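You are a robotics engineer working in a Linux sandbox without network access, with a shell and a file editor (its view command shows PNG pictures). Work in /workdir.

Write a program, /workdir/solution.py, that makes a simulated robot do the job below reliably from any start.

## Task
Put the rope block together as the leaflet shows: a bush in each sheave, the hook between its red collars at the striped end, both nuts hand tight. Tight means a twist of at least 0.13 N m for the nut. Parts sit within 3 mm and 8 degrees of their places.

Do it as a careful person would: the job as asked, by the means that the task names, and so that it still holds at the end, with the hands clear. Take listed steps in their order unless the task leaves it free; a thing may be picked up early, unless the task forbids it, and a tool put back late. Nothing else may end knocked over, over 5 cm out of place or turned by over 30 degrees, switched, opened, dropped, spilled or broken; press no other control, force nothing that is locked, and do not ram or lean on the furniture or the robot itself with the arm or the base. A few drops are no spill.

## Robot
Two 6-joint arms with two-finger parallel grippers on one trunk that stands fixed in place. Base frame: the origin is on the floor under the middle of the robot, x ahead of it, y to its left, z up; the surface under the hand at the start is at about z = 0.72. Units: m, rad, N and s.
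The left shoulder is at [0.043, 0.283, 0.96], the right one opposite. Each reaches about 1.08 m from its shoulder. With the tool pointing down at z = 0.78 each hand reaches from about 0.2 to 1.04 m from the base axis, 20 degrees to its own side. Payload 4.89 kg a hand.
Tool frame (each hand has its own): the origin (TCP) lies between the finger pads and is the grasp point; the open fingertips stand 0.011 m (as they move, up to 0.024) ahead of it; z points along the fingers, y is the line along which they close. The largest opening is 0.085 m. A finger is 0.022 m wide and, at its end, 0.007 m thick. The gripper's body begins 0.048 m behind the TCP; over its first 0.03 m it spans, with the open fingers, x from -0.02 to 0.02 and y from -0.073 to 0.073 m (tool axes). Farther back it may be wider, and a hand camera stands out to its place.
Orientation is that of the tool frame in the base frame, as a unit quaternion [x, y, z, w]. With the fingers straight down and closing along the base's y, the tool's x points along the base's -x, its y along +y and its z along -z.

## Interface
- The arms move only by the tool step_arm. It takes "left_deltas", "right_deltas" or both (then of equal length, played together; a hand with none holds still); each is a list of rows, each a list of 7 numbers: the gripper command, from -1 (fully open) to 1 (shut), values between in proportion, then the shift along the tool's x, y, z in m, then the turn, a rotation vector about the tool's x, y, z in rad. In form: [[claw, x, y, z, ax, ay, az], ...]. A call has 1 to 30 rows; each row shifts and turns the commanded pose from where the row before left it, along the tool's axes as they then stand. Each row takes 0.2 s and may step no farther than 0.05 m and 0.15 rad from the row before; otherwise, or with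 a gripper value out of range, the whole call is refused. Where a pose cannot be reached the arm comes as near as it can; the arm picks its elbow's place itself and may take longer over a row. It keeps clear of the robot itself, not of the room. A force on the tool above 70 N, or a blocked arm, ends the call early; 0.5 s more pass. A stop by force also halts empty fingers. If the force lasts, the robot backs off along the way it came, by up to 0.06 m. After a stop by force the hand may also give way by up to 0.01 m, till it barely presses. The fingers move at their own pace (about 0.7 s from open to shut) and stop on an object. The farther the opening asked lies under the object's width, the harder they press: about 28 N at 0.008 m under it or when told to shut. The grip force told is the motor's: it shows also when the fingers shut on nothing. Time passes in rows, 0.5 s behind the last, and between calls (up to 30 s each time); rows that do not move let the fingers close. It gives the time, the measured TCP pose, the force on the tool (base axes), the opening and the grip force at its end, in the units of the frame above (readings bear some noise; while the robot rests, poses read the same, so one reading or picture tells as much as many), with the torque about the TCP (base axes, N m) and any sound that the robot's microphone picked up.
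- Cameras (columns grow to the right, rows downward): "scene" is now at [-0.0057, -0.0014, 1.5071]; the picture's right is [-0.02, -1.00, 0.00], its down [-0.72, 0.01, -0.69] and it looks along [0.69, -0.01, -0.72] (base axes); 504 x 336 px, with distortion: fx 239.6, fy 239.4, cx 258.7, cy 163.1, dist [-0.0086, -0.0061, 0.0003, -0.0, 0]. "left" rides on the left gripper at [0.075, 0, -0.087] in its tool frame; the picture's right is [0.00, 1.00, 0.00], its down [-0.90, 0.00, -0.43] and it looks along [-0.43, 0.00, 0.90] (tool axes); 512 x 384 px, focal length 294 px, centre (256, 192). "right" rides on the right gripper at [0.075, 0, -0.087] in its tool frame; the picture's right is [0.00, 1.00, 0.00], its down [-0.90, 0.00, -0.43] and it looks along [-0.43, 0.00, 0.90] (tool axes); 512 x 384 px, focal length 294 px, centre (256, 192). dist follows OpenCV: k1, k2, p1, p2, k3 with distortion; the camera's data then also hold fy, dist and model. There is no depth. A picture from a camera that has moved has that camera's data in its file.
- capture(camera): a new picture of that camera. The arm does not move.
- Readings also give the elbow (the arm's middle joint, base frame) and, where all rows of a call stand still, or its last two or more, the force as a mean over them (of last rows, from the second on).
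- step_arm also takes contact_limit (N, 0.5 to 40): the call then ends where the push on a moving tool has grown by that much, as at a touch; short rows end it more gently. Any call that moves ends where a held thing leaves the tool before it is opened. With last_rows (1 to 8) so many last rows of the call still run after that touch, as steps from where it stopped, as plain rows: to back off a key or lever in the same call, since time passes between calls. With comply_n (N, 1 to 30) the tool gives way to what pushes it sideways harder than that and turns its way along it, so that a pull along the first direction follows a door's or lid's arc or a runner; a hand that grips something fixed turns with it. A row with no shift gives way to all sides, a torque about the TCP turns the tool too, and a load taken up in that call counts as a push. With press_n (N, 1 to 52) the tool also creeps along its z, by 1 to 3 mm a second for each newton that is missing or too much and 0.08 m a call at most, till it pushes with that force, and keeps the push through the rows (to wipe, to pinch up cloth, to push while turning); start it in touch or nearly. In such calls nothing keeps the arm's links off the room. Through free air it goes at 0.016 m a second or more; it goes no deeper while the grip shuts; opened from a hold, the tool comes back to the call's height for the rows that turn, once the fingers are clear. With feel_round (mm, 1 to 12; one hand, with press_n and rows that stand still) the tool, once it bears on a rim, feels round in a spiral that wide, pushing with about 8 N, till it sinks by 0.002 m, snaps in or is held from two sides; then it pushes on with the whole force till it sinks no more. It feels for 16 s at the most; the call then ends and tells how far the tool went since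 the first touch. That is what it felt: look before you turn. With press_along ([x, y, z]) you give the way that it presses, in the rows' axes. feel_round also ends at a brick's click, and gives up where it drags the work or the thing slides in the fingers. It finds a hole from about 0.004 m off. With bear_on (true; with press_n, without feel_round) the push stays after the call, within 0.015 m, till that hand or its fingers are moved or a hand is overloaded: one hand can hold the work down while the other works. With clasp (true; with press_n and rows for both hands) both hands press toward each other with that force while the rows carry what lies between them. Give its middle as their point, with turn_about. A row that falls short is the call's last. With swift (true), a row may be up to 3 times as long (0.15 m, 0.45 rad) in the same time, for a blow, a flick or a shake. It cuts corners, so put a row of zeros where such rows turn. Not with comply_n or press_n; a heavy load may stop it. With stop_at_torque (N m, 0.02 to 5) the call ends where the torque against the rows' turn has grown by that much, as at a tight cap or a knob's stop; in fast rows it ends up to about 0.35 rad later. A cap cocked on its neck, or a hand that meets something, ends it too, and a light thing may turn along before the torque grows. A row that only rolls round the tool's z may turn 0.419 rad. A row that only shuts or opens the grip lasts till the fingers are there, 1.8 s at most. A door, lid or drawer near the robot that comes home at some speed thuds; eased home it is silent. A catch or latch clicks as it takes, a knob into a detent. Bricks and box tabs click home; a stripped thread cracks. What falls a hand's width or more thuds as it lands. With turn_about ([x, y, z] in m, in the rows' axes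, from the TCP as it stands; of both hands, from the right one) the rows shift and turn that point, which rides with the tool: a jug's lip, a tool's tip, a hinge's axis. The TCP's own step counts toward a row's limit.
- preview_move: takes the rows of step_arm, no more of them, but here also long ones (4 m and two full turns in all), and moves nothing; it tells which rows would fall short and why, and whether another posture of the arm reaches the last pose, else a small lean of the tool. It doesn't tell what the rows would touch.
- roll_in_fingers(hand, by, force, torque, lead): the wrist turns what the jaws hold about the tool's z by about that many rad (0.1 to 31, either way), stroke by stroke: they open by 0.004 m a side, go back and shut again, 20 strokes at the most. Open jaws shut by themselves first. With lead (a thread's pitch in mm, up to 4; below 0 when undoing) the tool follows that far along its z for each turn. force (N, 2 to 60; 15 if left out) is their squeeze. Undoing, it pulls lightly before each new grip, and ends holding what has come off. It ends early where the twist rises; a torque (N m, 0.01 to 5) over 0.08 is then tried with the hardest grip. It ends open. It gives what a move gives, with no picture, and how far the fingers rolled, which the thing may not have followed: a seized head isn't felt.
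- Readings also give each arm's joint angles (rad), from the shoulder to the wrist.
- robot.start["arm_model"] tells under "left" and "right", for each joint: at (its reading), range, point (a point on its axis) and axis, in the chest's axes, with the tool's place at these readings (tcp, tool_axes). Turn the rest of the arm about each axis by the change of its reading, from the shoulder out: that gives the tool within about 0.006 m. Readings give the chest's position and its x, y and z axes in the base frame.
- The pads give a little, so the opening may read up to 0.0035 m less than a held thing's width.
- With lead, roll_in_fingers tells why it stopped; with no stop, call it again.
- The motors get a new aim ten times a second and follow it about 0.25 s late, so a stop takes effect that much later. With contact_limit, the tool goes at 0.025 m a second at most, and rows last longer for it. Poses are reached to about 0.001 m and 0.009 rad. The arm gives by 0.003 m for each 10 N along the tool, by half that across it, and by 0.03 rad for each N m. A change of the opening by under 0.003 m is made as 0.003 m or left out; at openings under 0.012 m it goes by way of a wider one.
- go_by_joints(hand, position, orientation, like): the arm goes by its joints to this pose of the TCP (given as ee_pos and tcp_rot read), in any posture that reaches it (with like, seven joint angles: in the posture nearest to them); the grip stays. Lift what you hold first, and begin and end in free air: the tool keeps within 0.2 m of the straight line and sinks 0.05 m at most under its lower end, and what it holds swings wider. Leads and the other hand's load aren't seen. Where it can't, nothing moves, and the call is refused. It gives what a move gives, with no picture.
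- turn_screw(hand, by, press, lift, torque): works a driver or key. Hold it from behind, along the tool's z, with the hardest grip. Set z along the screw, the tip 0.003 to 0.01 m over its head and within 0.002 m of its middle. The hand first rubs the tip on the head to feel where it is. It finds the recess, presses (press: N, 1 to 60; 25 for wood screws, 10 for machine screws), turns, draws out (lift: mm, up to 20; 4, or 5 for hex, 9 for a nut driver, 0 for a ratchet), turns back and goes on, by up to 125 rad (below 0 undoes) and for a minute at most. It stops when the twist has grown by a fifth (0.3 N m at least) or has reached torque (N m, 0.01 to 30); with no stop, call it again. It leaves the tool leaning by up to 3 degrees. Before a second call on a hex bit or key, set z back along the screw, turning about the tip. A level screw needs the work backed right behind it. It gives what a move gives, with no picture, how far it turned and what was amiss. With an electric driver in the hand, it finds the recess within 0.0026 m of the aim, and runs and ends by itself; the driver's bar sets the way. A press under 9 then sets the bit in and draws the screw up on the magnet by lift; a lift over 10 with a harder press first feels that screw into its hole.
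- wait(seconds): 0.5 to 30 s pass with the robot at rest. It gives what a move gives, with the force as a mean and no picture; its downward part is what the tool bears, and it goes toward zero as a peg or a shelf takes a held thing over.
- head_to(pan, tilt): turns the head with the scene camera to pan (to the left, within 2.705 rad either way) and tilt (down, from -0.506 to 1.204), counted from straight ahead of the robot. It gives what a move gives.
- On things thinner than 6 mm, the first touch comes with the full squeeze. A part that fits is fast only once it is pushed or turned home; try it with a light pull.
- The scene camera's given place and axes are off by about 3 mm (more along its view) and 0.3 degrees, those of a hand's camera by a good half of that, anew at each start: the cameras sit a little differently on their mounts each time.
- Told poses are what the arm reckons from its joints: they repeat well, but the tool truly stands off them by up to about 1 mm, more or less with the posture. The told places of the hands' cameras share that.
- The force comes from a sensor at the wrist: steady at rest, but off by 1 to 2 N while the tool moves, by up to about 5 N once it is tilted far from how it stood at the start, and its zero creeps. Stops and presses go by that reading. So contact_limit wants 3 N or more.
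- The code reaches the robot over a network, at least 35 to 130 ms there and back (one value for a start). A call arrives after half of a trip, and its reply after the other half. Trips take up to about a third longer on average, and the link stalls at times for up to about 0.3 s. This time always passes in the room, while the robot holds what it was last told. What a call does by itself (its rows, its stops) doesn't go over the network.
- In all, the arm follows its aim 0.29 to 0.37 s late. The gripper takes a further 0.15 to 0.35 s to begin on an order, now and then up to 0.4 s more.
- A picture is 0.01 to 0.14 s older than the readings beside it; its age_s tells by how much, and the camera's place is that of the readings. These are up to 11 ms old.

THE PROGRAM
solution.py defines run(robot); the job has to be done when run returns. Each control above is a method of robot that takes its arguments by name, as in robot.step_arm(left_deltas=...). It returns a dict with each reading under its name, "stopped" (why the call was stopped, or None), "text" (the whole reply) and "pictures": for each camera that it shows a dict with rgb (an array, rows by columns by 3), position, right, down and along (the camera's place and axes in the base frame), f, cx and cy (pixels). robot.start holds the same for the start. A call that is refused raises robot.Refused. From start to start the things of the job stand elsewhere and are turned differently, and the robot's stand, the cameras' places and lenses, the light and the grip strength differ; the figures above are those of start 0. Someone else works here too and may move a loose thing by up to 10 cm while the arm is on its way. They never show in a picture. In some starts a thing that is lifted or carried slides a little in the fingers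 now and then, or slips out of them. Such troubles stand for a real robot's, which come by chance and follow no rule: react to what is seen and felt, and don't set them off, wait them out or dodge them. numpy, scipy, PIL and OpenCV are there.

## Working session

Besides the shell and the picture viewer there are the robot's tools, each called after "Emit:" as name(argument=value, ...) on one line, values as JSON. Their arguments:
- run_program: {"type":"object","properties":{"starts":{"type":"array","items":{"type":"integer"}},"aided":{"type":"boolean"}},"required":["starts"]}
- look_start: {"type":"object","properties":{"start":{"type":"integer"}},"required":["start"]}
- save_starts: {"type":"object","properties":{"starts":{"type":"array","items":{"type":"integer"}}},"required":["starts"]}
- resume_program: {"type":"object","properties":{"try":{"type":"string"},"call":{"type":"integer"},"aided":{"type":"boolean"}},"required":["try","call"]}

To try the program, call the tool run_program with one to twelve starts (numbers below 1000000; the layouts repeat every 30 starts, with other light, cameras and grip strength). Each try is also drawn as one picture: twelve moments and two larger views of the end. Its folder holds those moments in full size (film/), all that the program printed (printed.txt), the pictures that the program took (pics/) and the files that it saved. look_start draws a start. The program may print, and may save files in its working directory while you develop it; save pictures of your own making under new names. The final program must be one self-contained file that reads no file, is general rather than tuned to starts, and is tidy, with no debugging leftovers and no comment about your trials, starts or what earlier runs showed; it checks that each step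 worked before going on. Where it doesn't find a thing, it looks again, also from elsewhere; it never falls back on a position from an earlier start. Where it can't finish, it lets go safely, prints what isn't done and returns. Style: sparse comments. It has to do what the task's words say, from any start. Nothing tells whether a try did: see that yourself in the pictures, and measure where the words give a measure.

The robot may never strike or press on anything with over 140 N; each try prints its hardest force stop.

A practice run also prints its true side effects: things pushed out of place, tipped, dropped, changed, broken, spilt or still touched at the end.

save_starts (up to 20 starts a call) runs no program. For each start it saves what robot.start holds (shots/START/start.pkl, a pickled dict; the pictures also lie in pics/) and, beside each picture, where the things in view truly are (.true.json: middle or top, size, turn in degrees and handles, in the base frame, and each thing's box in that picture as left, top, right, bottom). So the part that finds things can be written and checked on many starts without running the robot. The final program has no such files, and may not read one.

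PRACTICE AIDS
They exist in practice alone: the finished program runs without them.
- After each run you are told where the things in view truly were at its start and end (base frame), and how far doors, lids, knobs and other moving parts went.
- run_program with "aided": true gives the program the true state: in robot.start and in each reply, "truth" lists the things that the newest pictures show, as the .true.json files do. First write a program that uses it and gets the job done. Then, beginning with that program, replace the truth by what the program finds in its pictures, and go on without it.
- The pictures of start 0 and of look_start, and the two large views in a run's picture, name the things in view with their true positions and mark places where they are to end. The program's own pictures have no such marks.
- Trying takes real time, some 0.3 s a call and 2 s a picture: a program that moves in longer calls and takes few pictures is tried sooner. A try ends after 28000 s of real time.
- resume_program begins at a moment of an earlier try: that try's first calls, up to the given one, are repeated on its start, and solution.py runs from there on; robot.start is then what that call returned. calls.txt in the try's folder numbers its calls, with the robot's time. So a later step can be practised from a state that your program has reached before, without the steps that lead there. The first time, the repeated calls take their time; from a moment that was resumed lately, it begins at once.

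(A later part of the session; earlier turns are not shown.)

```bash
cd /workdir/dev; sed -n 70,135p p2_vision.py; cat p3_hand.py
```

```text
    def onto(self, pixels, z):
        xy = (np.asarray(pixels, float) - self.centre) / self.f
        ray = np.concatenate([xy, np.ones_like(xy[..., :1])], -1) @ self.place[:3, :3].T
        return self.eye + ray * (z - self.eye[2]) / np.minimum(ray[..., 2:], -0.05)

    def past_fingers(self, gap):
        mask = np.ones(self.size, np.uint8)
        inner, tip = gap / 2, fingertips(gap)
        solids = [[(11, inner, tip), (11, inner + 8 * MM, tip), (11, inner, tip - 0.04),
                   (8, inner + 0.015, tip - 0.01), (8, inner + 0.016, tip - 0.04)],
                  [(14, inner, tip - 0.04), (12, inner + 0.03, tip - 0.04),
                   (19, min(inner, 0.014), -0.06), (19, 0.075, -0.06), (12, 0.075, -0.045)]]
        for side in (-1, 1):
            for solid in solids:
                corners = [(s * x * MM, side * y, z) for x, y, z in solid for s in (-1, 1)]
                pixels = self.project(carry(self.tool, corners))
                cv2.fillConvexPoly(mask, cv2.convexHull(np.round(pixels).astype(np.int32)), 0)
        mask = cv2.erode(mask, np.ones((7, 7), np.uint8))
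        mask[:3] = mask[-10:] = mask[:, :3] = mask[:, -3:] = 0
        return mask.astype(np.float32)

    def visible(self, points, others=()):
        seen = sample(self.open_view, self.project(points)) > 0.99
        for shape, T in others:
            back = inv(T)
            seen &= ~shape.hides(carry(back, points), carry(back, self.eye), 1.5 * MM)
        return seen

    def edges(self, shape, T, others=()):
        """The model's visible edge points, their normals in the picture, and their share."""
        points, tangents = shape.edges(carry(inv(T), self.eye))
        seen = self.visible(carry(T, points), others)
        points, tangents = points[seen], tangents[seen]
        along = unit(self.project(carry(T, points + 1e-4 * tangents)) - self.project(carry(T, points)))
        return points, along[:, ::-1] * (1, -1), seen.mean()


class View(Camera):
    """A picture of a hand's camera, with its colours told from the table's."""

    def __init__(self, picture, told, mount, tool, gap, top):
        self.told, self.top, self.table = told, top, top[2, 3]
        super().__init__(picture, told @ mount, tool, gap)
        self.rgb = np.asarray(picture['rgb'], np.float32)
        self.colours = self.classify()
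        smooth = cv2.GaussianBlur(self.rgb, (0, 0), 0.6)
        light = smooth.mean(2, keepdims=True)
        self.tones = np.dstack([light, 1.2 * (smooth - light)])
        self.brightness = np.exp(cv2.GaussianBlur(np.log(light[..., 0] + 30), (0, 0), 3))

    def over_table(self, points, depth, width):
        x, y, _ = np.moveaxis(carry(inv(self.top), points), -1, 0)
        return (x > -0.02) & (x < depth) & (np.abs(y) < width)

    def classify(self):
        tone, (rows, columns) = tones_of(self.rgb), self.size
        small, open_view = tone[2::4, 2::4], self.open_view[2::4, 2::4] > 0
        pixels = np.dstack(np.meshgrid(np.arange(2, columns, 4), np.arange(2, rows, 4)))
        likely = open_view & self.over_table(self.onto(pixels, self.table), 0.4, 0.48)
        wood = commonest(small[likely if likely.sum() > 500 else open_view][:, :2])
        weight = (open_view & (np.abs(small[..., :2] - wood).sum(2) < 0.09)).astype(np.float32)
        overall = small[weight > 0].mean(0)
        local = ((cv2.GaussianBlur(small * weight[..., None], (0, 0), 8) + 0.02 * overall)
                 / (cv2.GaussianBlur(weight, (0, 0), 8)[..., None] + 0.02))
        r, b, light = np.moveaxis(tone - cv2.resize(local, (columns, rows)), 2, 0)
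        blue, red = ramp(b - r, 0.45, 0.6), ramp(r + 0.7 * np.minimum(b, 0), 0.2, 0.35)
# ---------------------------------------------------------------- moving

class Trouble(Exception):
    """A step did not go as meant and has to be looked at again."""


def hand_points(gap):
    """Points on the hand's outside in the tool frame."""
    inner, tip = gap / 2, fingertips(gap)
    points = []
    for back, half, thick in ((0, 11, 7.5), (12, 11, 13), (28, 11, 16), (40, 15, 28), (55, 19, 38)):
        points += [(x * half * MM, side * (inner + y * thick * MM), tip - back * MM)
                   for x in (-1, 0, 1) for y in (0, 0.5, 1) for side in (-1, 1)]
    for angle in np.arange(12) * TURN / 12:
        c, s = np.cos(angle), np.sin(angle)
        points += [(0.038 * c, 0.074 * s, -0.07), (0.075 + 0.03 * c, 0.03 * s, -0.078),
                   (0.075 + 0.03 * c, 0.03 * s, -0.11), (0.045 * c, 0.045 * s, -0.15),
                   (0.06 * c, 0.06 * s, -0.23)]
    return np.array(points)


class Hand:
    WIDEST = 0.085

    def __init__(self, rig, side):
        self.rig, self.side = rig, side
        model = rig.now['arm_model'][side]
        self.shoulder = np.array(model['point'][0]) + rig.now['chest position']
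        self.picture = rig.now['pictures'][side]
        self.aim, self.opening = self.tool, self.WIDEST
        self.camera = inv(self.tool) @ told_place(self.picture)
        self.mount, self.calibrated = np.eye(4), False
        self.table = TABLE
        self.around, self.load = None, None
        self.held, self.match = np.eye(4), 0.0

    def reading(self, name):
        return self.rig.now[f'{self.side}_{name}']

    @property
    def tool(self):
        return pose(self.reading('ee_pos'), turn=Rotation.from_quat(self.reading('tcp_rot')).as_rotvec())

    @property
    def gap(self):
        return self.reading('finger_gap')

    def bearing(self, position):
        """The direction of the arm's plane when the tool is at this position."""
        x, y = position[:2] - self.shoulder[:2]
        return np.arctan2(y, x) + np.sign(self.shoulder[1]) * np.arcsin(0.134 / max(np.hypot(x, y), 0.2))

    def twist(self, T):
        """How far the wrist is turned from its middle at this tool pose."""
        return wrap(tool_yaw(T) - self.bearing(T[:3, 3]))

    def heading(self, T):
        return self.bearing(T[:3, 3]) + self.twist(T)

    def spare(self, T):
        """How much reach is left at this tool pose; below 0 it is out of reach."""
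        wrist = carry(T, (0, 0, -0.242)) - self.shoulder
        out = np.sqrt(max(wrist[0] ** 2 + wrist[1] ** 2 - 0.134 ** 2, 0)) - 0.1 * abs(T[2, 2])
        return min(0.8 - np.hypot(out, wrist[2]), 0.3 * (2.85 - abs(self.twist(T))))

    def within_reach(self, T):
        """This pose, drawn toward the shoulder as far as need be."""
        back = unit((self.shoulder - T[:3, 3]) * (1, 1, 0))
        poses = [shifted(T, back * length) for length in np.arange(0, 0.5, 0.02)]
        return next((U for U in poses if self.spare(U) > 0), poses[-1])

    def play(self, rows, **limits):
        claw = float(np.clip(1 - 2 * self.opening / self.WIDEST, -1, 1))
        rows = [[claw, *map(float, row)] for row in rows]
        for i in range(0, len(rows), 30):
            stopped = self.rig.call('step_arm', **{f'{self.side}_deltas': rows[i:i + 30]}, **limits)
            if stopped:
                return stopped
        return None

    def between(self, start, goal, count):
        """Poses on the straight way; the yaw never passes the wrist's end stop."""
        yaws = self.heading(start), self.heading(goal)
        leans = [Rotation.from_matrix((inv(tool_down(T[:3, 3], yaw)) @ T)[:3, :3]).as_rotvec()
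                 for T, yaw in zip((start, goal), yaws)]
        return [tool_down(start[:3, 3] + s * (goal[:3, 3] - start[:3, 3]), yaws[0] + s * (yaws[1] - yaws[0]))
                @ pose(turn=leans[0] + s * (leans[1] - leans[0])) for s in np.linspace(0, 1, count + 1)]

    def move(self, goal, step=0.04, turn_step=0.13, **limits):
        """Goes straight to a pose; tells why it stopped, if it did."""
        start, way = self.aim, goal[:3, 3] - self.aim[:3, 3]
        length = np.linalg.norm(way)
        turn = sum(np.linalg.norm(row[3:]) for row in rows_along(self.between(start, goal, 8)))
        path = self.between(start, goal, int(max(length / step, turn / turn_step)) + 1)
        stopped = self.play(rows_along(path), **limits)
        if stopped and turn < 0.02 and 'contact_limit' in limits:
            self.aim = shifted(start, way * ((self.tool - start)[:3, 3] @ way) / max(length, 1e-6) ** 2)
        elif stopped:
            self.aim = self.tool
        else:
            self.aim = goal
            self.reckon(0.7 if length > 0.05 else 0.0 if limits else 0.3)
        return stopped

    def reckon(self, gain):
        """Draws the pose that the arm is thought to aim at toward the measured one."""
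        off = inv(self.aim) @ self.tool
        turn = Rotation.from_matrix(off[:3, :3]).as_rotvec()
        if np.linalg.norm(turn) > 0.03 or np.linalg.norm(off[:3, 3]) > 4 * MM:
            self.aim = self.tool
        else:
            self.aim = self.aim @ pose(gain * off[:3, 3], turn=0.4 * gain * turn)

    def go(self, goal, step=0.04):
        stopped = self.move(goal, step)
        self.check_load()
        if stopped or np.linalg.norm((self.tool - goal)[:3, 3]) > 0.01:
            raise Trouble(f'the {self.side} hand did not get there ({stopped})')

    def follow(self, path):
        self.play(rows_along([self.aim, *path]))
        self.aim = path[-1]
        self.check_load()

    def lower(self, z, step=4 * MM, force=4.0):
        """Goes down to the height z; True if it touches something on the way."""
        stopped = self.move(shifted(self.aim, (z - self.tool[2, 3]) * UP), step, contact_limit=force)
        self.check_load()
        return stopped is not None

    def home_in(self, goal, lever):
        """Comes down over a pose anew, so that the joints' play is taken up."""
        for _ in range(2):
            shift = (goal - self.tool)[:3, 3] * (1, 1, 0)
            turn = wrap(tool_yaw(goal) - tool_yaw(self.tool))
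            if np.hypot(np.linalg.norm(shift), lever * turn) < 0.45 * MM:
                return
            aim = shifted(self.aim @ pose(yaw=-turn * (lever > 0)), shift)
            self.follow([shifted(aim, rise * MM * UP) for rise in (6, 6, 4, 2, 0)])

    def rest(self):
        """The steady force and torque on the tool."""
        self.play(np.zeros((3, 6)))
        return np.array([*self.reading('wrist_force'), *self.reading('torque')])

    def rub(self, radius, press):
        """Goes down by press, and then once round a small circle."""
        middle = shifted(self.aim, -press * UP)
        ring = [shifted(middle, (radius * np.cos(a), radius * np.sin(a), 0)) for a in np.arange(13) * TURN / 10]
        self.follow([middle, *ring, middle])

    def reach_down(self, goal):
        """Goes over a pose and carefully down to it."""
        if apart(goal, self.tool) > MM or abs(wrap(tool_yaw(goal) - tool_yaw(self.tool))) > 0.01:
            self.go(at_height(goal, self.aim[2, 3]))
        if self.lower(goal[2, 3], 5 * MM, 5.0) and self.tool[2, 3] > goal[2, 3] + 1.5 * MM:
            raise Trouble(f'the {self.side} hand met something on its way down')

    def close_on(self, shape):
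        self.open_to(shape.pinch - 9 * MM if shape.pinch > 0.021 else 0.0)
        self.around = shape
        if abs(self.gap + 0.7 * MM - shape.pinch) > 3 * MM:
            raise Trouble(f'the {shape.name} is not between the fingers')

    def roll(self, by, twist):
        """One stroke on a nut with the hardest grip, ending open; True if it met this twist."""
        stopped = self.rig.call('roll_in_fingers', hand=self.side, by=by, force=60, torque=twist, lead=PITCH / MM)
        self.aim, self.opening, self.load = self.tool, self.gap, None
        return stopped is not None and 'twist' in stopped

    def let_go(self):
        if self.around:
            self.open_to(max(self.gap, self.around.pinch) + 0.012)
        self.load = self.around = None

    def check_load(self):
        if self.load and self.gap < self.load.pinch - 5 * MM:
            name, self.load = self.load.name, None
            raise Trouble(f'the {name} slipped out of the fingers')

    def open_to(self, width):
        width = min(width, self.WIDEST)
        if abs(width - self.opening) > 1e-6:
            self.opening = width
            self.play([np.zeros(6)])

    def look(self):
        self.rig.call('capture', camera=self.side)
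        self.picture = self.rig.now['pictures'][self.side]
        # The picture gives the finer axes; only the tool's own position turns true with the wrist.
        tool = told_place(self.picture) @ inv(self.camera)
        tool[:3, 3] = self.tool[:3, 3]
        return View(self.picture, tool @ self.camera, self.mount, tool, self.gap, at_height(self.rig.top, self.table))

    def would_see(self, tool):
        return Camera(self.picture, tool @ self.camera @ self.mount, tool, self.gap)

    def facing(self, point, yaw, height, lean=0.0, slope=-0.2):
        """The tool pose whose camera is this high over a point and has it in the upper picture."""
        T = tool_down((0, 0, 0), yaw, lean)
        camera = T @ self.camera
        ray = camera[:3, :3] @ (0, slope, 1)
        return shifted(T, point + ray * height / ray[2] - camera[:3, 3])


def rows_along(path):
    steps = [inv(a) @ b for a, b in zip(path, path[1:])]
    return [np.append(T[:3, 3], Rotation.from_matrix(T[:3, :3]).as_rotvec()) for T in steps]


class Rig:
    def __init__(self, robot):
        self.robot, self.now = robot, dict(robot.start)
        self.top = find_table(self.now['pictures']['scene'])
        self.hands = [Hand(self, side) for side in ('left', 'right')]

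    def call(self, control, **arguments):
        try:
            reply = getattr(self.robot, control)(**arguments)
        except self.robot.Refused as refusal:
            raise Trouble(f'{control} was refused ({refusal})') from refusal
        self.now.update(reply)
        return reply.get('stopped')
```

```bash
cd /workdir/dev; sed -n 1,420p p4_task.py
```

```text
# ---------------------------------------------------------------- the table

KINDS = (FRONT, PLATE, SHEAVE, HOOK, COLLAR, BUSH, SPACER, NUT)
# Ways to look over the table: the height, a shift along it and a turn of the camera.
SURVEYS = ((0.28, 0.0, 0.0), (0.22, 0.08, 0.0), (0.22, -0.08, 0.0), (0.2, -0.04, 0.5), (0.2, 0.04, -0.5))


class Part:
    def __init__(self, shape, T, score=1.0, distance=1.0):
        self.shape, self.T, self.score, self.distance = shape, T, score, distance

    @classmethod
    def seen(cls, fit):
        return cls(fit.shape, fit.T, fit.match * fit.seen * min(1.0, fit.colour() / 0.7),
                   np.linalg.norm(fit.T[:3, 3] - fit.view.eye) / fit.seen)

    def update(self, new):
        self.score = max(self.score, new.score)
        if new.distance < 1.25 * self.distance or apart(new.T, self.T) > 0.012:
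            turned = yaw_of(new.T) - yaw_of(self.T)
            back = wrap(turned, self.shape.period) - turned if self.shape.period else -turned
            self.T, self.distance = new.T @ pose(yaw=back), new.distance

    def outline(self):
        return carry(self.T, level(self.shape.around, 0))


class Bench:
    """What is known of the table: loose parts, the rest, bare wood, and the leaflet behind."""

    CELL = 0.005
    X, Y = np.arange(-0.05, 0.68, CELL), np.arange(-0.75, 0.75, CELL)

    def __init__(self, top):
        self.top, self.parts, self.rest = top, [], None
        self.cells = carry(top, np.dstack(np.meshgrid(self.X, self.Y, [0.0], indexing='ij')))
        self.bare = np.zeros(self.cells.shape[:2], bool)
        self.front = np.full(len(self.Y), 0.38)

    def map(self, view):
        pixels = view.project(self.cells)
        self.bare |= sample(view.colours['table'], pixels) > 0.6
        bare = ndimage.binary_opening(self.bare, iterations=2)
        labels, _ = ndimage.label(~bare & (self.X[:, None] > 0.33))
        behind = np.isin(labels, labels[-1][labels[-1] > 0])
        behind = ndimage.binary_opening(np.pad(behind, 6, 'edge'), np.ones((9, 9)))[6:-6, 6:-6]
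        self.front = ndimage.minimum_filter1d(self.X[np.where(behind.any(0), behind.argmax(0), -1)], 5)

    def note(self, view, fits, others=()):
        """Takes in the parts found in a view, and forgets those that have plainly gone."""
        for old in list(self.parts):
            if not any(overlap(old, fit) for fit in fits) and view.edges(old.shape, old.T, others)[2] > 0.9:
                seen = view.share(old.shape.colour, old.shape.face, old.shape.height / 2, old.T, others)
                if seen is not None and seen < 0.15:
                    self.parts.remove(old)
        for new in map(Part.seen, fits):
            rivals = [old for old in self.parts if overlap(old, new)]
            same = [old for old in rivals if old.shape is new.shape]
            if same:
                same[0].update(new)
            elif all(old.score < new.score for old in rivals):
                self.parts = [old for old in self.parts if old not in rivals] + [new]
        if self.rest:
            self.parts = [p for p in self.parts if p.shape in REST_UNDER or not overlap(p, self.rest)]

    def forget(self, part):
        self.parts = [p for p in self.parts if p is not part]

    def forget_under(self, things):
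        self.parts = [p for p in self.parts if not any(overlap(p, Part(*thing)) for thing in things)]

    def place_rest(self, table):
        for shape, offset in REST_UNDER.items():
            for part in self.best(shape, 1):
                if self.rest is None and part.T[2, 3] > table + REST.height / 2:
                    self.rest = Part(REST, at_height(part.T @ offset, table))

    def best(self, shape, count):
        return sorted((p for p in self.parts if p.shape is shape), key=lambda p: -p.score)[:count]

    def from_leaflet(self, points):
        x, y, rise = carry(inv(self.top), points).T
        return np.maximum(0.94 * (np.interp(y, self.Y, self.front) + 0.3 * rise - x), rise - 0.275)

    def clear_of_leaflet(self, T):
        depth = (inv(self.top) @ T)[0, 3]
        return shifted(T, self.top[:3, 0] * min(0.0, 0.23 - depth))

    def open_spots(self):
        """Points with bare wood all round, those that both hands reach best first."""
        room = ndimage.distance_transform_edt(self.bare) * self.CELL
        free = (room > 0.04) & (self.X[:, None] > 0.04) & (self.X[:, None] < 0.3) & (np.abs(self.Y) < 0.48)
        spots = self.cells[::6, ::6][free[::6, ::6]]
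        return sorted(spots[:, :2], key=lambda spot: np.hypot(spot[0] - 0.62, spot[1]))


def distance_to(things, points):
    return min([1.0] + [shape.distance(carry(inv(T), points)).min() for shape, T in things])


# ---------------------------------------------------------------- getting about and looking

class Site:
    """The two hands over the table, and the block as far as it is built."""

    def __init__(self, robot):
        self.rig = Rig(robot)
        self.hands, self.bench = self.rig.hands, Bench(self.rig.top)
        self.block, self.done, self.surveys = None, 0, 0

    def seat(self, step):
        return self.block @ pose((step[1], 0, step[2]))

    def stack(self, but=None):
        return [(step[0], self.seat(step)) for step in STEPS[:self.done] if step is not but]

    def built(self, but=None):
        return [] if self.block is None else [(BACK, self.block), *self.stack(but)]

    def frame(self):
        """The model by which the block is found."""
        return CLOSED if FRONT_STEP in STEPS[:self.done] else BACK

    def obstacles(self, but=None):
        things = [p for p in self.bench.parts if p is not but]
        if self.bench.rest and not (but and but.shape in REST_UNDER):
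            things.append(self.bench.rest)
        return [(p.shape, p.T) for p in things] + self.built()

    def clearance(self, hand, tool, gap, things=()):
        points = carry(tool, hand_points(gap))
        near = [(shape, T) for shape, T in things if apart(T, tool) < 0.25]
        return min(self.bench.from_leaflet(points).min(), distance_to(near, points))

    def travel_height(self, hand):
        below = fingertips(0.02)
        if hand.load:
            below = max(below, Part(hand.load, hand.held).outline()[:, 2].max())
        return hand.table + 0.08 + below

    def travel(self, hand, goal):
        """Up, over everything on the table, and on to a pose; the other hand makes room."""
        for other in self.hands:
            if other is not hand:
                self.park(other)
        self.cross(hand, goal)

    def rise(self, hand):
        if hand.aim[2, 3] < self.travel_height(hand) - 3 * MM:
            hand.go(at_height(hand.aim, self.travel_height(hand)), 0.02)

    def cross(self, hand, goal):
        self.rise(hand)
        over = at_height(goal, max(goal[2, 3], self.travel_height(hand)))
        points = hand_points(hand.gap)
        if hand.load:
            points = np.vstack([points, Part(hand.load, hand.held).outline()])
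        room = [self.bench.from_leaflet(carry(T, points)).min() for T in hand.between(hand.aim, over, 16)]
        if min(room) < min(0.02, room[0] - 2 * MM, room[-1] - 2 * MM):
            for T in (hand.aim, over):
                hand.go(self.bench.clear_of_leaflet(T))
        hand.go(over)
        if over[2, 3] > goal[2, 3] + MM:
            hand.go(goal)

    def park(self, hand):
        place = tool_down((0.48, np.sign(hand.shoulder[1]) * 0.48, hand.table + 0.28))
        if np.linalg.norm((hand.aim - place)[:3, 3]) > 0.02:
            self.cross(hand, place)

    def vantage(self, hand, point, yaw, height, lean=0.0):
        """A free pose within reach from which the camera sees this point."""
        for slope in (-0.2, -0.1, 0.0, 0.1):
            goal = hand.facing(point, yaw, height, lean, slope)
            goal[2, 3] = max(goal[2, 3], self.travel_height(hand))
            if hand.spare(goal) > 0 and self.clearance(hand, goal, hand.gap) > 0.01:
                return goal
        return None

    def observe(self, hand):
        view = hand.look()
        shapes = KINDS if self.block is not None else (BACK, *KINDS)
        self.bench.note(view, detect_all(view, shapes, self.built()), self.built())
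        self.bench.forget_under(self.built())
        return view

    def look_over(self):
        """Finds the table anew with the head's camera, the arms out of the way."""
        for hand in self.hands:
            self.park(hand)
        self.rig.call('capture', camera='scene')
        self.rig.top = find_table(self.rig.now['pictures']['scene'])
        self.bench = Bench(self.rig.top)

    def survey(self):
        """Looks over the whole table with the hands' cameras, each time from other places."""
        height, shift, turn = SURVEYS[self.surveys % len(SURVEYS)]
        self.surveys += 1
        for i, y in enumerate((0.36, 0.11, -0.14, -0.39)):
            places = [self.bench.top @ tool_down((x, y + shift, height), turn) for x in (0.04, 0.24)]
            hand = max(self.hands, key=lambda hand: hand.spare(places[1]))
            hand.open_to(hand.WIDEST)
            for place in places[::-1 if i % 2 else 1]:
                self.travel(hand, hand.within_reach(place))
                self.bench.map(self.observe(hand))
        self.bench.place_rest(self.hands[0].table)
        if self.block is None and self.bench.best(BACK, 1):
            self.block = self.bench.best(BACK, 1)[0].T
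            self.bench.parts = [p for p in self.bench.parts if p.shape is not BACK]

    def needed(self, shape):
        return sum(step[0] is shape for step in STEPS[self.done:])

    def lacks_parts(self):
        return self.block is None or any(len(self.bench.best(s, 9)) < self.needed(s) for s in KINDS)

    def look_round(self, hand, point):
        """Looks at the table round a point from well above."""
        hand.open_to(hand.WIDEST)
        goal = self.vantage(hand, np.append(point[:2], hand.table), hand.bearing(point), 0.3)
        if goal is not None:
            self.travel(hand, goal)
            return self.observe(hand)
        return None

    def views_round(self, point):
        """Several near views of a place on the table."""
        point = np.append(point[:2], self.hands[0].table + 0.02)
        hand = max(self.hands, key=lambda hand: hand.spare(tool_down(point)) + 0.2 * hand.calibrated)
        hand.open_to(hand.WIDEST)
        views = []
        for turn, lean in ((-1.5, 0.0), (0, -0.3), (0, 0.35), (1.5, 0.0)):
            goal = hand.within_reach(hand.facing(point, hand.bearing(point) + turn, 0.25, lean, 0.0))
            if self.clearance(hand, goal, hand.gap) < 0.01:
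                goal = self.bench.clear_of_leaflet(goal)
            self.travel(hand, goal)
            views.append(self.observe(hand))
        return views

    def find_stray(self, views, shape):
        """The likeliest pose of a part that lies anyhow, and how well the views bear it out."""
        things = self.obstacles()

        def room(points):
            return np.min([self.bench.from_leaflet(points),
                           *(other.distance(carry(inv(T), points)) for other, T in things if other is not REST)], 0)

        hull, found = Hull(views, shape.colour, [t for t in things if t[0] is not REST], room), []
        for _ in range(3):
            starts = hull.poses(shape, 24)
            found += [fit_freely(views, shape, T, things) for T in starts]
            hull.clear(shape, starts[0])
        return max(found, key=lambda option: option[1])

    def find_parts(self, shape):
        for _ in range(3):
            if not self.bench.best(shape, 1):
                self.survey()
        if not self.bench.best(shape, 1):
            raise Trouble(f'no {shape.name} is to be seen')
        return self.bench.best(shape, self.needed(shape))

    def fit_block(self, view, held=()):
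        """Finds the block near where it last stood."""
        self.block = pose((*self.block[:2, 3], view.table), yaw_of(self.block))
        others = [*self.stack(but=FRONT_STEP), *held]
        rise, match, seen = (0.6 * MM, 0.6, 0.1) if self.frame() is BACK else (0.2 * MM, 0.52, 0.25)
        for radius, spread in ((5 * MM, 0.03), (14 * MM, 0.2)):
            fit = settle(view, self.frame(), self.block, radius, others, spread, lying_flat(rise))
            if fit.match > match and fit.seen > seen:
                self.block = fit.T
                return fit
        return None

    def calibrate(self, hand):
        """Works out how the camera sits on the hand from several views of the back cheek."""
        hand.open_to(hand.WIDEST)
        fits = []
        for turn, lean, height in ((0, 0, 0.27), (-1.4, 0, 0.21), (0, 0.3, 0.24), (1.4, 0, 0.21), (0, -0.3, 0.2)):
            middle = carry(self.block, BACK.middle)
            goal = self.vantage(hand, middle, hand.bearing(middle) + turn, height, lean)
            if goal is None:
                continue
            self.travel(hand, goal)
            view = hand.look()
            fit = self.fit_block(view) or self.spot_block(view)
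            if fit and fit.seen > 0.4:
                fits = [f for f in fits if apart(f.T, fit.T) < 0.01] + [fit]
        if len(fits) < 3:
            return

        def unpack(v):
            block = fits[0].T @ pose(v[6:9] * (0.02, 0.02, 0), v[9] * 0.2)
            return (hand.mount @ pose(v[:3] * 2.5 * MM, turn=v[3:6] * 0.003),
                    at_height(block, hand.table + v[8] * 0.5 * MM))

        def misses(v):
            mount, block = unpack(v)
            out = [v]
            for fit, wobble in zip(fits, v[10:].reshape(-1, 3)):
                points, found, normals, trust = fit.pairs
                pixels = fit.view.project(carry(block, points), shifted(fit.view.told @ mount, wobble * 0.25 * MM))
                out.append(((pixels - found) * normals).sum(1) * trust)
            return np.concatenate(out)

        solved = least_squares(misses, np.zeros(10 + 3 * len(fits))).x
        if np.abs(solved[10:]).max() < 5:
            hand.mount, self.block = unpack(solved)
            hand.table, hand.calibrated = self.block[2, 3], True

    def spot_block(self, view):
        """Finds the block by its colours, a hand's width or so from where it last stood."""
        things = [(shape, inv(self.block) @ T) for shape, T in self.built() if shape is not HOOK]
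        pins = np.array([(x, 0, top - 3 * MM) for x, top in PIN_TOP.items() if x != AXLE])
        patches = [(pins, 'grey', 0.1), (level(BACK.around[:40], 0), 'blue', -0.5)]
        for i, (shape, T) in enumerate(things):
            faces = [(shape.face[:30], shape.colour, np.sqrt(shape.area / BACK.area))]
            if shape.stripe is not None:
                faces.append((shape.band, 'gold', 0.3))
            for xy, colour, weight in faces:
                points = carry(T, level(xy, shape.height))
                bare = np.ones(len(points), bool)
                for upper, U in things[i + 1:]:
                    bare &= upper.outside(carry(inv(U), points)[:, :2]) > 2 * MM
                if bare.any():
                    patches.append((points[bare], colour, weight * bare.mean()))
        old, self.block = self.block, by_colour(view, patches, self.block[:3, 3], 0.13)
        fit = self.fit_block(view)
        if fit is None or (pin_share(view, fit.T) or 0.0) < 0.25:
            self.block = old
            return None
        self.bench.forget_under(self.built())
        return fit

    def find_block(self):
        middle = carry(self.block, BACK.middle)
        for turn, hand in itertools.product((0, 0.9, -0.9), self.nearest_first(middle)):
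            goal = self.vantage(hand, middle, hand.bearing(middle) + turn, 0.33)
            if goal is not None:
                hand.open_to(hand.WIDEST)
                self.travel(hand, goal)
                view = hand.look()
                if self.fit_block(view) or self.spot_block(view):
                    return
        raise Trouble('the block is not to be seen')

    def nearest_first(self, point):
        return sorted(self.hands, key=lambda hand: np.linalg.norm((hand.aim[:3, 3] - point)[:2]))


# ---------------------------------------------------------------- the job

# Twists in N m: a nut that has come down, and a tight one. The last is for a block that turns along.
SNUG, TIGHT = 0.11, (0.22, 0.2, 0.17)


class BlockMoved(Trouble):
    pass


def open_width(shape):
    return min(shape.pinch + 0.014, Hand.WIDEST)


def grip_on(shape, turn, on_table=True, lean=0.0):
    """A tool pose that grips a part, in the part's frame."""
    tips = {SHEAVE: 1.5, NUT: 3.0}.get(shape, 2.0)
    if shape in REST_UNDER:
        tips = -0.2 if on_table else -4.0
    ends = tool_down((0, 0, (tips + 11 * np.sin(lean)) * MM), turn, -lean)
    return shape.handle @ ends @ pose((0, 0, -fingertips(shape.pinch)))


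def at_yaw(seat, grip, yaw):
    """The tool pose of this yaw that puts a round part, so gripped, on its seat."""
    return seat @ pose(yaw=yaw - yaw_of(seat) - tool_yaw(grip)) @ grip


def on_flats(start, yaw):
    """The yaw at or just after start at which the jaws meet a nut's flats as they do at yaw."""
    return start + 0.1 - (start + 0.1 - yaw) % NUT.period


def mouths(step):
    """How high over its seat a part meets the ends of what it goes over."""
    shape, pin, height = step
    if shape is SHEAVE:
        return [BUSH.height]
    return [PIN_TOP[x] - height for x in ((PLAIN, AXLE) if shape in REST_UNDER else (pin,))]


class Job(Site):
    def __init__(self, robot):
        super().__init__(robot)
        self.begun, self.taken, self.tight = False, None, []

    # -- choosing grips and places

    def grips(self, hand, part, lean=0.0):
        """The tool poses in a part's frame by which this hand can take it, with their merits, the best first."""
        shape, things, options = part.shape, self.obstacles(part), []
        for turn in np.arange(0, TURN - 0.01, min(shape.period, TURN / 2) or TURN / 24):
            grip = grip_on(shape, turn, part.T[2, 3] < hand.table + REST.height / 2, lean)
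            merit = self.ease(hand, part.T @ grip, shape, things)
            if merit is not None:
                options.append((grip, merit - turn * (shape is HOOK)))
        return sorted(options, key=lambda option: -option[1])

    def ease(self, hand, tool, shape, things=()):
        """How easy a pose is for a hand that is open round this part; None if it cannot be."""
        spare = min(hand.spare(tool), hand.spare(shifted(tool, 0.08 * UP)))
        room = self.clearance(hand, tool, open_width(shape), things) if spare > 0 else 0.0
        if room < 1.5 * MM:
            return None
        return min(room, 0.012) / 0.006 + min(spare, 0.04) / 0.04 - 0.3 * abs(hand.twist(tool))

    def setting(self, hand, step, grip):
        """The best tool pose that seats a part held in this grip, with its merit; or None."""
        shape, seat = step[0], self.seat(step)
        if shape.period == TURN:
```

```bash
cd /workdir/dev; sed -n 420,810p p4_task.py
```

```text
        if shape.period == TURN:
            goals = [seat @ grip]
        elif shape is NUT:
            stroke = self.stroke(hand, seat @ grip)
            goals = [at_yaw(seat, grip, stroke[0])] if stroke else []
        else:
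            goals = [at_yaw(seat, grip, yaw_of(seat) + turn) for turn in (0, np.pi)]
        options = [(goal, merit) for goal in goals if (merit := self.ease(hand, goal, shape)) is not None]
        return max(options, key=lambda option: option[1], default=None)

    def stroke(self, hand, tool):
        """The yaw at which the longest free turn of a nut begins, and its length."""
        place = tool[:3, 3]
        for stroke in (2 * NUT.period, NUT.period):
            for middle in sorted(np.arange(-8, 9) * 0.25, key=abs):
                yaws = hand.bearing(place) + middle + np.linspace(stroke / 2, -stroke / 2 - 0.2, 9)
                if all(hand.spare(T) > 0 and self.clearance(hand, T, open_width(NUT)) > 6 * MM
                       for T in (tool_down(place, yaw) for yaw in yaws)):
                    return yaws[0], stroke
        return None

    def plan(self, step, parts):
        """The best hand, part and grip that lead straight to this step's seat."""
        plans = []
        for hand, part in itertools.product(self.hands, parts):
            for grip, merit in self.grips(hand, part)[:2 if part.shape.period == TURN else 1]:
                if setting := self.setting(hand, step, grip):
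                    plans.append((merit + setting[1] + 3 * hand.calibrated, hand, part, grip))
        return max(plans, key=lambda plan: plan[0])[1:] if plans else None

    def free_places(self, hand, shape, grip, but=None):
        """Poses on the bare table where this hand can put a part down, the handiest first."""
        things = [*self.obstacles(but), (HOOK, self.seat(HOOK_STEP))]
        for x, y in self.bench.open_spots():
            for turn in (0, 0.8, -0.8, 1.6, -1.6, 2.4, -2.4)[:7 if shape.period == TURN else 1]:
                spot = pose((x, y, hand.table), hand.bearing(np.array([x, y])) + turn - tool_yaw(grip))
                place = Part(shape, spot @ pose(-shape.middle))
                if (distance_to(things, place.outline()) > 0.025
                        and self.ease(hand, place.T @ grip, shape, things) is not None):
                    yield place

    # -- taking a part and putting it down

    def refit(self, hand, view, part, least_colour=0.3):
        """Makes sure that a part still lies where it was seen."""
        z = hand.table + REST.height * (part.T[2, 3] > hand.table + REST.height / 2)
        slack = lying_flat(0.1 * MM if hand.calibrated else 2 * MM)
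        fit = settle(view, part.shape, at_height(part.T, z), 7 * MM, self.built(), slack=slack)
        if fit.match < 0.5 or fit.colour() < least_colour:
            self.bench.forget(part)
            raise Trouble(f'the {part.shape.name} is not where it was')
        part.T = at_height(fit.T, z)
        return fit

    def take(self, hand, part, grip):
        shape = part.shape
        hand.open_to(hand.WIDEST)
        self.travel(hand, at_height(part.T @ grip, self.travel_height(hand)))
        self.refit(hand, self.observe(hand), part)
        if self.ease(hand, part.T @ grip, shape, self.obstacles(part)) is None:
            raise Trouble(f'there is no room for this grip on the {shape.name}')
        hand.open_to(open_width(shape))
        hand.reach_down(shifted(part.T @ grip, 0.024 * UP))
        self.refit(hand, hand.look(), part)
        hand.reach_down(part.T @ grip)
        hand.close_on(shape)
        view = hand.look()
        hand.match = self.refit(hand, view, part, 0.0).match
        held = inv(view.tool) @ part.T
        if apart(held @ shape.handle, inv(grip) @ shape.handle) > 4 * MM:
            raise Trouble(f'the {shape.name} is not well between the fingers')
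        self.bench.forget(part)
        hand.load, hand.held, self.taken = shape, held, part

    def put_down(self, hand, place):
        goal = place.T @ inv(hand.held)
        self.travel(hand, at_height(goal, self.travel_height(hand)))
        hand.lower(goal[2, 3] + 0.016)
        hand.lower(goal[2, 3] - MM, 2 * MM)
        hand.let_go()
        self.bench.parts.append(place)
        self.rise(hand)

    def shift(self, parts, suits):
        """Carries one of these parts to a free place that suits; the hand leans out for a far one."""
        for lean in (0.0, 0.25, 0.45):
            options = [(merit + hand.calibrated, hand, part, grip) for hand in self.hands for part in parts
                       for grip, merit in self.grips(hand, part, lean)[:2]]
            for _, hand, part, grip in sorted(options, key=lambda option: -option[0]):
                for place in itertools.islice(self.free_places(hand, part.shape, grip, part), 60):
                    if suits(place):
                        self.take(hand, part, grip)
                        return self.put_down(hand, place)
        for part in parts:
            self.bench.forget(part)
        raise Trouble(f'the {parts[0].shape.name} is out of reach')

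    # -- putting it on

    def block_vantage(self, hand, goal):
        """The pose near a goal from which the hand sees most of the block."""
        best, best_merit = at_height(goal, self.travel_height(hand)), -np.inf
        for dx in (0, -0.025, 0.025, -0.05, 0.05, -0.075, -0.1):
            for dy in (0, -0.05, 0.05, -0.08, 0.08):
                T = at_height(goal @ pose((dx, dy, 0)), self.travel_height(hand) + 0.01)
                held = [(hand.load, T @ hand.held)] if hand.load else []
                if hand.spare(T) < 0 or self.clearance(hand, T, hand.gap) < 0.01:
                    continue
                merit = hand.would_see(T).edges(self.frame(), self.block, held)[2] - 2 * np.hypot(dx, 1.5 * dy)
                if merit > best_merit:
                    best, best_merit = T, merit
        return best

    def fit_load(self, hand, view):
        """Finds how the part lies in the fingers now."""
        shape, start = hand.load, view.tool @ hand.held
        fit = settle(view, shape, start, 1.5 * MM, spread=0.02, slack=(MM, MM, 0.1 * MM, 0.005, 0.005, 0.02))
        if fit.match < hand.match - 0.2 or apart(fit.T, start) > MM:
            slack = 2 * MM, 2 * MM, 1.5 * MM, 0.02, 0.02, 0.05
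            fit = max((settle(view, shape, shifted(start, -drop * MM * UP), 3 * MM, slack=slack)
                       for drop in (0, 2, 4)), key=lambda f: f.merit)
            if fit.match < 0.6 or start[2, 3] - fit.T[2, 3] > 3.5 * MM or tilt_of(fit.T) > 0.035:
                raise Trouble(f'the {shape.name} has slid in the fingers')
        hand.held = inv(view.tool) @ fit.T
        return fit

    def goal_for(self, hand, step):
        setting = self.setting(hand, step, inv(hand.held))
        if setting is None:
            raise Trouble(f'the {step[0].name} cannot be put on in this grip')
        goal = tool_down(setting[0][:3, 3], tool_yaw(setting[0]))
        return shifted(goal, (self.seat(step) - goal @ hand.held)[:3, 3])

    def line_up(self, hand, step):
        """Measures the held part against the block in one picture; gives the pose that seats it."""
        self.travel(hand, self.block_vantage(hand, self.goal_for(hand, step)))
        view = hand.look()
        held = self.fit_load(hand, view)
        if not self.fit_block(view, [(held.shape, held.T)]):
            raise BlockMoved('the block is not where it was')
        return self.goal_for(hand, step)

    def enter(self, hand, z):
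        """Gets the held part past the end of a pin, which it meets with the tool at the height z."""
        free = hand.rest()[2]
        for radius in (1.0, 1.5, 2.0, 2.5, 3.0, None):
            touched = hand.lower(z - 3 * MM, MM, 3.0)
            if not touched and hand.rest()[2] - free < 1.5:
                return True
            if radius is None or hand.tool[2, 3] > z + 3 * MM:
                return False
            hand.rub(radius * MM, 1.5 * MM * touched)

    def put_on(self, hand, step):
        shape = step[0]
        for _ in range(3):
            goal = self.line_up(hand, step)
            z = goal[2, 3]
            self.travel(hand, at_height(goal, self.travel_height(hand)))
            for i, mouth in enumerate(mouths(step)):
                if hand.lower(z + mouth + 3 * MM):
                    break
                if i == 0:
                    hand.home_in(goal, 0.06 * (shape.period == TURN))
                if not self.enter(hand, z + mouth):
                    break
            else:
                if shape is NUT:
                    return hand.lower(z, MM, 3.0)
                for _ in range(4):
                    if not hand.lower(z + 3 * MM, 3 * MM):
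                        break
                    hand.rub(MM, 0.0)
                hand.lower(z - MM, MM)
                if hand.tool[2, 3] < z + 2 * MM:
                    return hand.let_go()
        raise Trouble(f'the {shape.name} does not go on')

    # -- parts that are on their pins

    def hold_for(self, step):
        """The hand that best reaches a part in its seat, and its tool pose there."""
        grips = [grip_on(step[0], turn, False) for turn in (0, np.pi)]
        options = [(setting[1] + 3 * hand.calibrated - 20 * apart(hand.aim, setting[0]), hand, setting[0])
                   for hand in self.hands for grip in grips if (setting := self.setting(hand, step, grip))]
        if not options:
            raise Trouble(f'the place of the {step[0].name} is out of reach')
        return max(options, key=lambda option: option[0])[1:]

    def on_pin(self, step):
        """The pose in which a picture shows this step's part on its pin; None if it does not."""
        shape = step[0]
        hand, tool = self.hold_for(step)
        self.rise(hand)
        hand.open_to(hand.WIDEST)
        self.travel(hand, at_height(tool, self.travel_height(hand) + 0.02))
        view = hand.look()
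        if not self.fit_block(view, [(shape, self.seat(step))]):
            raise BlockMoved('the block is not where it was')
        others = self.built(but=step)
        if shape is HOOK:
            offsets = [pose(yaw=yaw) @ pose(turn=(0, droop, 0))
                       for yaw in np.arange(-0.8, 0.8, 0.025) for droop in (0, 0.085)]
        else:
            offsets = [pose(rise * UP, yaw) for rise in np.arange(0, 0.013, 0.002)
                       for yaw in (np.arange(6) * TURN / 36 if shape is NUT else [0.0])]
        start = search(view, shape, [self.seat(step) @ T for T in offsets], MM, others)
        fit = Fit(view, shape, start, (0.4 * MM, 0.4 * MM, 2 * MM, 0.03, 0.03, 0.1), others)
        return fit.T if fit.match > 0.5 and fit.colour() > 0.3 else None

    def take_hold(self, step, T):
        """Grips a part that is on its pin in the pose T."""
        shape = step[0]
        hand, tool = self.hold_for(step)
        if shape is NUT:
            yaw = on_flats(hand.heading(tool), tool_yaw(T @ grip_on(NUT, 0)))
            tool = tool_down(T[:3, 3] + (tool - self.seat(step))[:3, 3], yaw)
        else:
            tool = T @ inv(self.seat(step)) @ tool
            tool = tool_down(tool[:3, 3], tool_yaw(tool))
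        hand.open_to(open_width(shape))
        self.travel(hand, at_height(tool, self.travel_height(hand)))
        hand.reach_down(tool)
        hand.close_on(shape)
        return hand

    def screw_on(self, hand, step, leave=0.0):
        """Runs the gripped nut down stroke by stroke, till this much is left or it is snug."""
        seated = self.seat(step) @ grip_on(NUT, 0)
        start, stroke = self.stroke(hand, seated) or (hand.heading(hand.aim), NUT.period)
        place = hand.aim[:3, 3].copy()
        for _ in range(int(55 / stroke)):
            snug = hand.roll(stroke, SNUG)
            place[2] = max(place[2] - PITCH * stroke / TURN, seated[2, 3])
            hand.go(tool_down(place, on_flats(start, hand.heading(hand.tool))))
            if snug or place[2] - seated[2, 3] < leave:
                return
        raise Trouble('the nut does not come down')

    def find_hook(self):
        """The hook's pose on its pin, and how far it has swung out of line."""
        T = self.on_pin(HOOK_STEP)
        if T is None:
            raise Trouble('the hook is not to be seen on its pin')
        return T, wrap(yaw_of(T) - yaw_of(self.block))

    def point_hook(self):
        """Swivels the hook into line with the cheeks while the nuts are still loose."""
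        for _ in range(3):
            T, swing = self.find_hook()
            if abs(swing) < 0.04:
                return
            hand = self.take_hold(HOOK_STEP, T)
            eye = pose(T[:3, 3])
            hand.follow([eye @ pose(yaw=-s * swing) @ inv(eye) @ hand.aim for s in np.linspace(0, 1, 12)])
            hand.let_go()

    # -- the steps in their order

    def in_the_way(self, part, step, goal):
        thing = [(part.shape, part.T)]
        under = step[0] is HOOK and distance_to(thing, Part(HOOK, at_height(self.seat(step), 0)).outline()) < 0.01
        return under or distance_to(thing, carry(goal, hand_points(open_width(step[0])))) < 1.5 * MM

    def fetch(self, step):
        """Takes a part for this step, first moving what is out of reach or in the way."""
        shape = step[0]
        for _ in range(5):
            parts = self.find_parts(shape)
            plan = self.plan(step, parts)
            if plan is None:
                self.shift(parts, lambda place: self.plan(step, [place]))
                continue
            hand, part, grip = plan
            goal = self.setting(hand, step, grip)[0]
            blocking = [p for p in self.bench.parts if p is not part and self.in_the_way(p, step, goal)]
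            if not blocking:
                self.take(hand, part, grip)
                return hand
            self.shift(blocking[:1], lambda place: not self.in_the_way(place, step, goal))
        raise Trouble(f'no {shape.name} can be fetched')

    def seated(self, step, T, play=5.5 * MM):
        return T is not None and T[2, 3] < self.seat(step)[2, 3] + play and tilt_of(T) < 0.15

    def do(self, step):
        """Carries out one step of the leaflet, from wherever an earlier go left it."""
        shape = step[0]
        T = self.on_pin(step) if self.begun else None
        if T is None:
            hand = self.fetch(step)
            self.begun = True
            self.put_on(hand, step)
        elif shape is NUT:
            hand = self.take_hold(step, T)
        elif not self.seated(step, T):
            hand = self.take_hold(step, T)
            hand.lower((self.seat(step) @ inv(T) @ hand.tool)[2, 3], MM, 8.0)
            hand.let_go()
        if shape is NUT:
            self.screw_on(hand, step, leave=2.5 * MM)
        if not self.seated(step, self.on_pin(step), (8 if shape is NUT else 5.5) * MM):
            raise Trouble(f'the {shape.name} is not in its place')
        self.done, self.begun = self.done + 1, False

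    def make_tight(self, step):
        for twist in TIGHT:
            T = self.on_pin(step)
            if T is None:
                raise Trouble('the nut is not to be seen on its pin')
            hand = self.take_hold(step, at_height(T, max(T[2, 3] - MM, self.seat(step)[2, 3])))
            self.screw_on(hand, step)
            if hand.roll(0.3, twist) and self.seated(step, self.on_pin(step), 4.5 * MM):
                return self.tight.append(step)
        raise Trouble('the nut does not get tight')

    def free_hands(self):
        for hand in self.hands:
            if hand.load:
                self.put_down(hand, self.taken)
            hand.let_go()
            self.rise(hand)

    def recover(self, trouble):
        """Frees both hands and looks round where they were at work."""
        busy = [(hand, hand.aim[:3, 3].copy()) for hand in self.hands if hand.aim[2, 3] < hand.table + 0.2]
        self.free_hands()
        if self.block is None:
            return self.look_over()
        if isinstance(trouble, BlockMoved):
            self.find_block()
        for hand, where in busy:
            if self.lacks_parts():
                self.look_round(hand, where)

    def persist(self, action, *arguments):
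        """Does something, and after a mishap looks at the table and does it again."""
        trouble = None
        for go in range(9):
            try:
                if trouble:
                    print(f'Looking again: {trouble}.')
                    self.recover(trouble)
                if go in (3, 6):
                    self.bench.parts = []
                return action(*arguments)
            except Trouble as new:
                trouble = new
        raise trouble

    def get_ready(self):
        for _ in range(3):
            if self.lacks_parts():
                self.survey()
        if self.block is None:
            raise Trouble('the back cheek is not to be seen')
        for hand in self.hands * 2:
            if not hand.calibrated:
                self.calibrate(hand)

    def work(self):
        self.persist(self.get_ready)
        for step in STEPS:
            self.persist(self.do, step)
        self.persist(self.point_hook)
        for step in NUT_STEPS:
            self.persist(self.make_tight, step)

    def stand_back(self):
        self.free_hands()
        for hand in self.hands:
            self.park(hand)

    def left_to_do(self):
        names = [f'putting on the {step[0].name}' for step in STEPS[self.done:]]
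        return names + ['tightening a nut'] * (len(NUT_STEPS) - len(self.tight))


def run(robot):
    job = Job(robot)
    try:
        job.work()
        print('The rope block is put together and both nuts are hand tight.')
    except Exception as error:
        print(f'Stopped: {error}. Not done: {", ".join(job.left_to_do())}.')
    for _ in range(3):
        try:
            return job.stand_back()
        except Trouble as trouble:
            print(f'The hands are not clear yet: {trouble}.')
```

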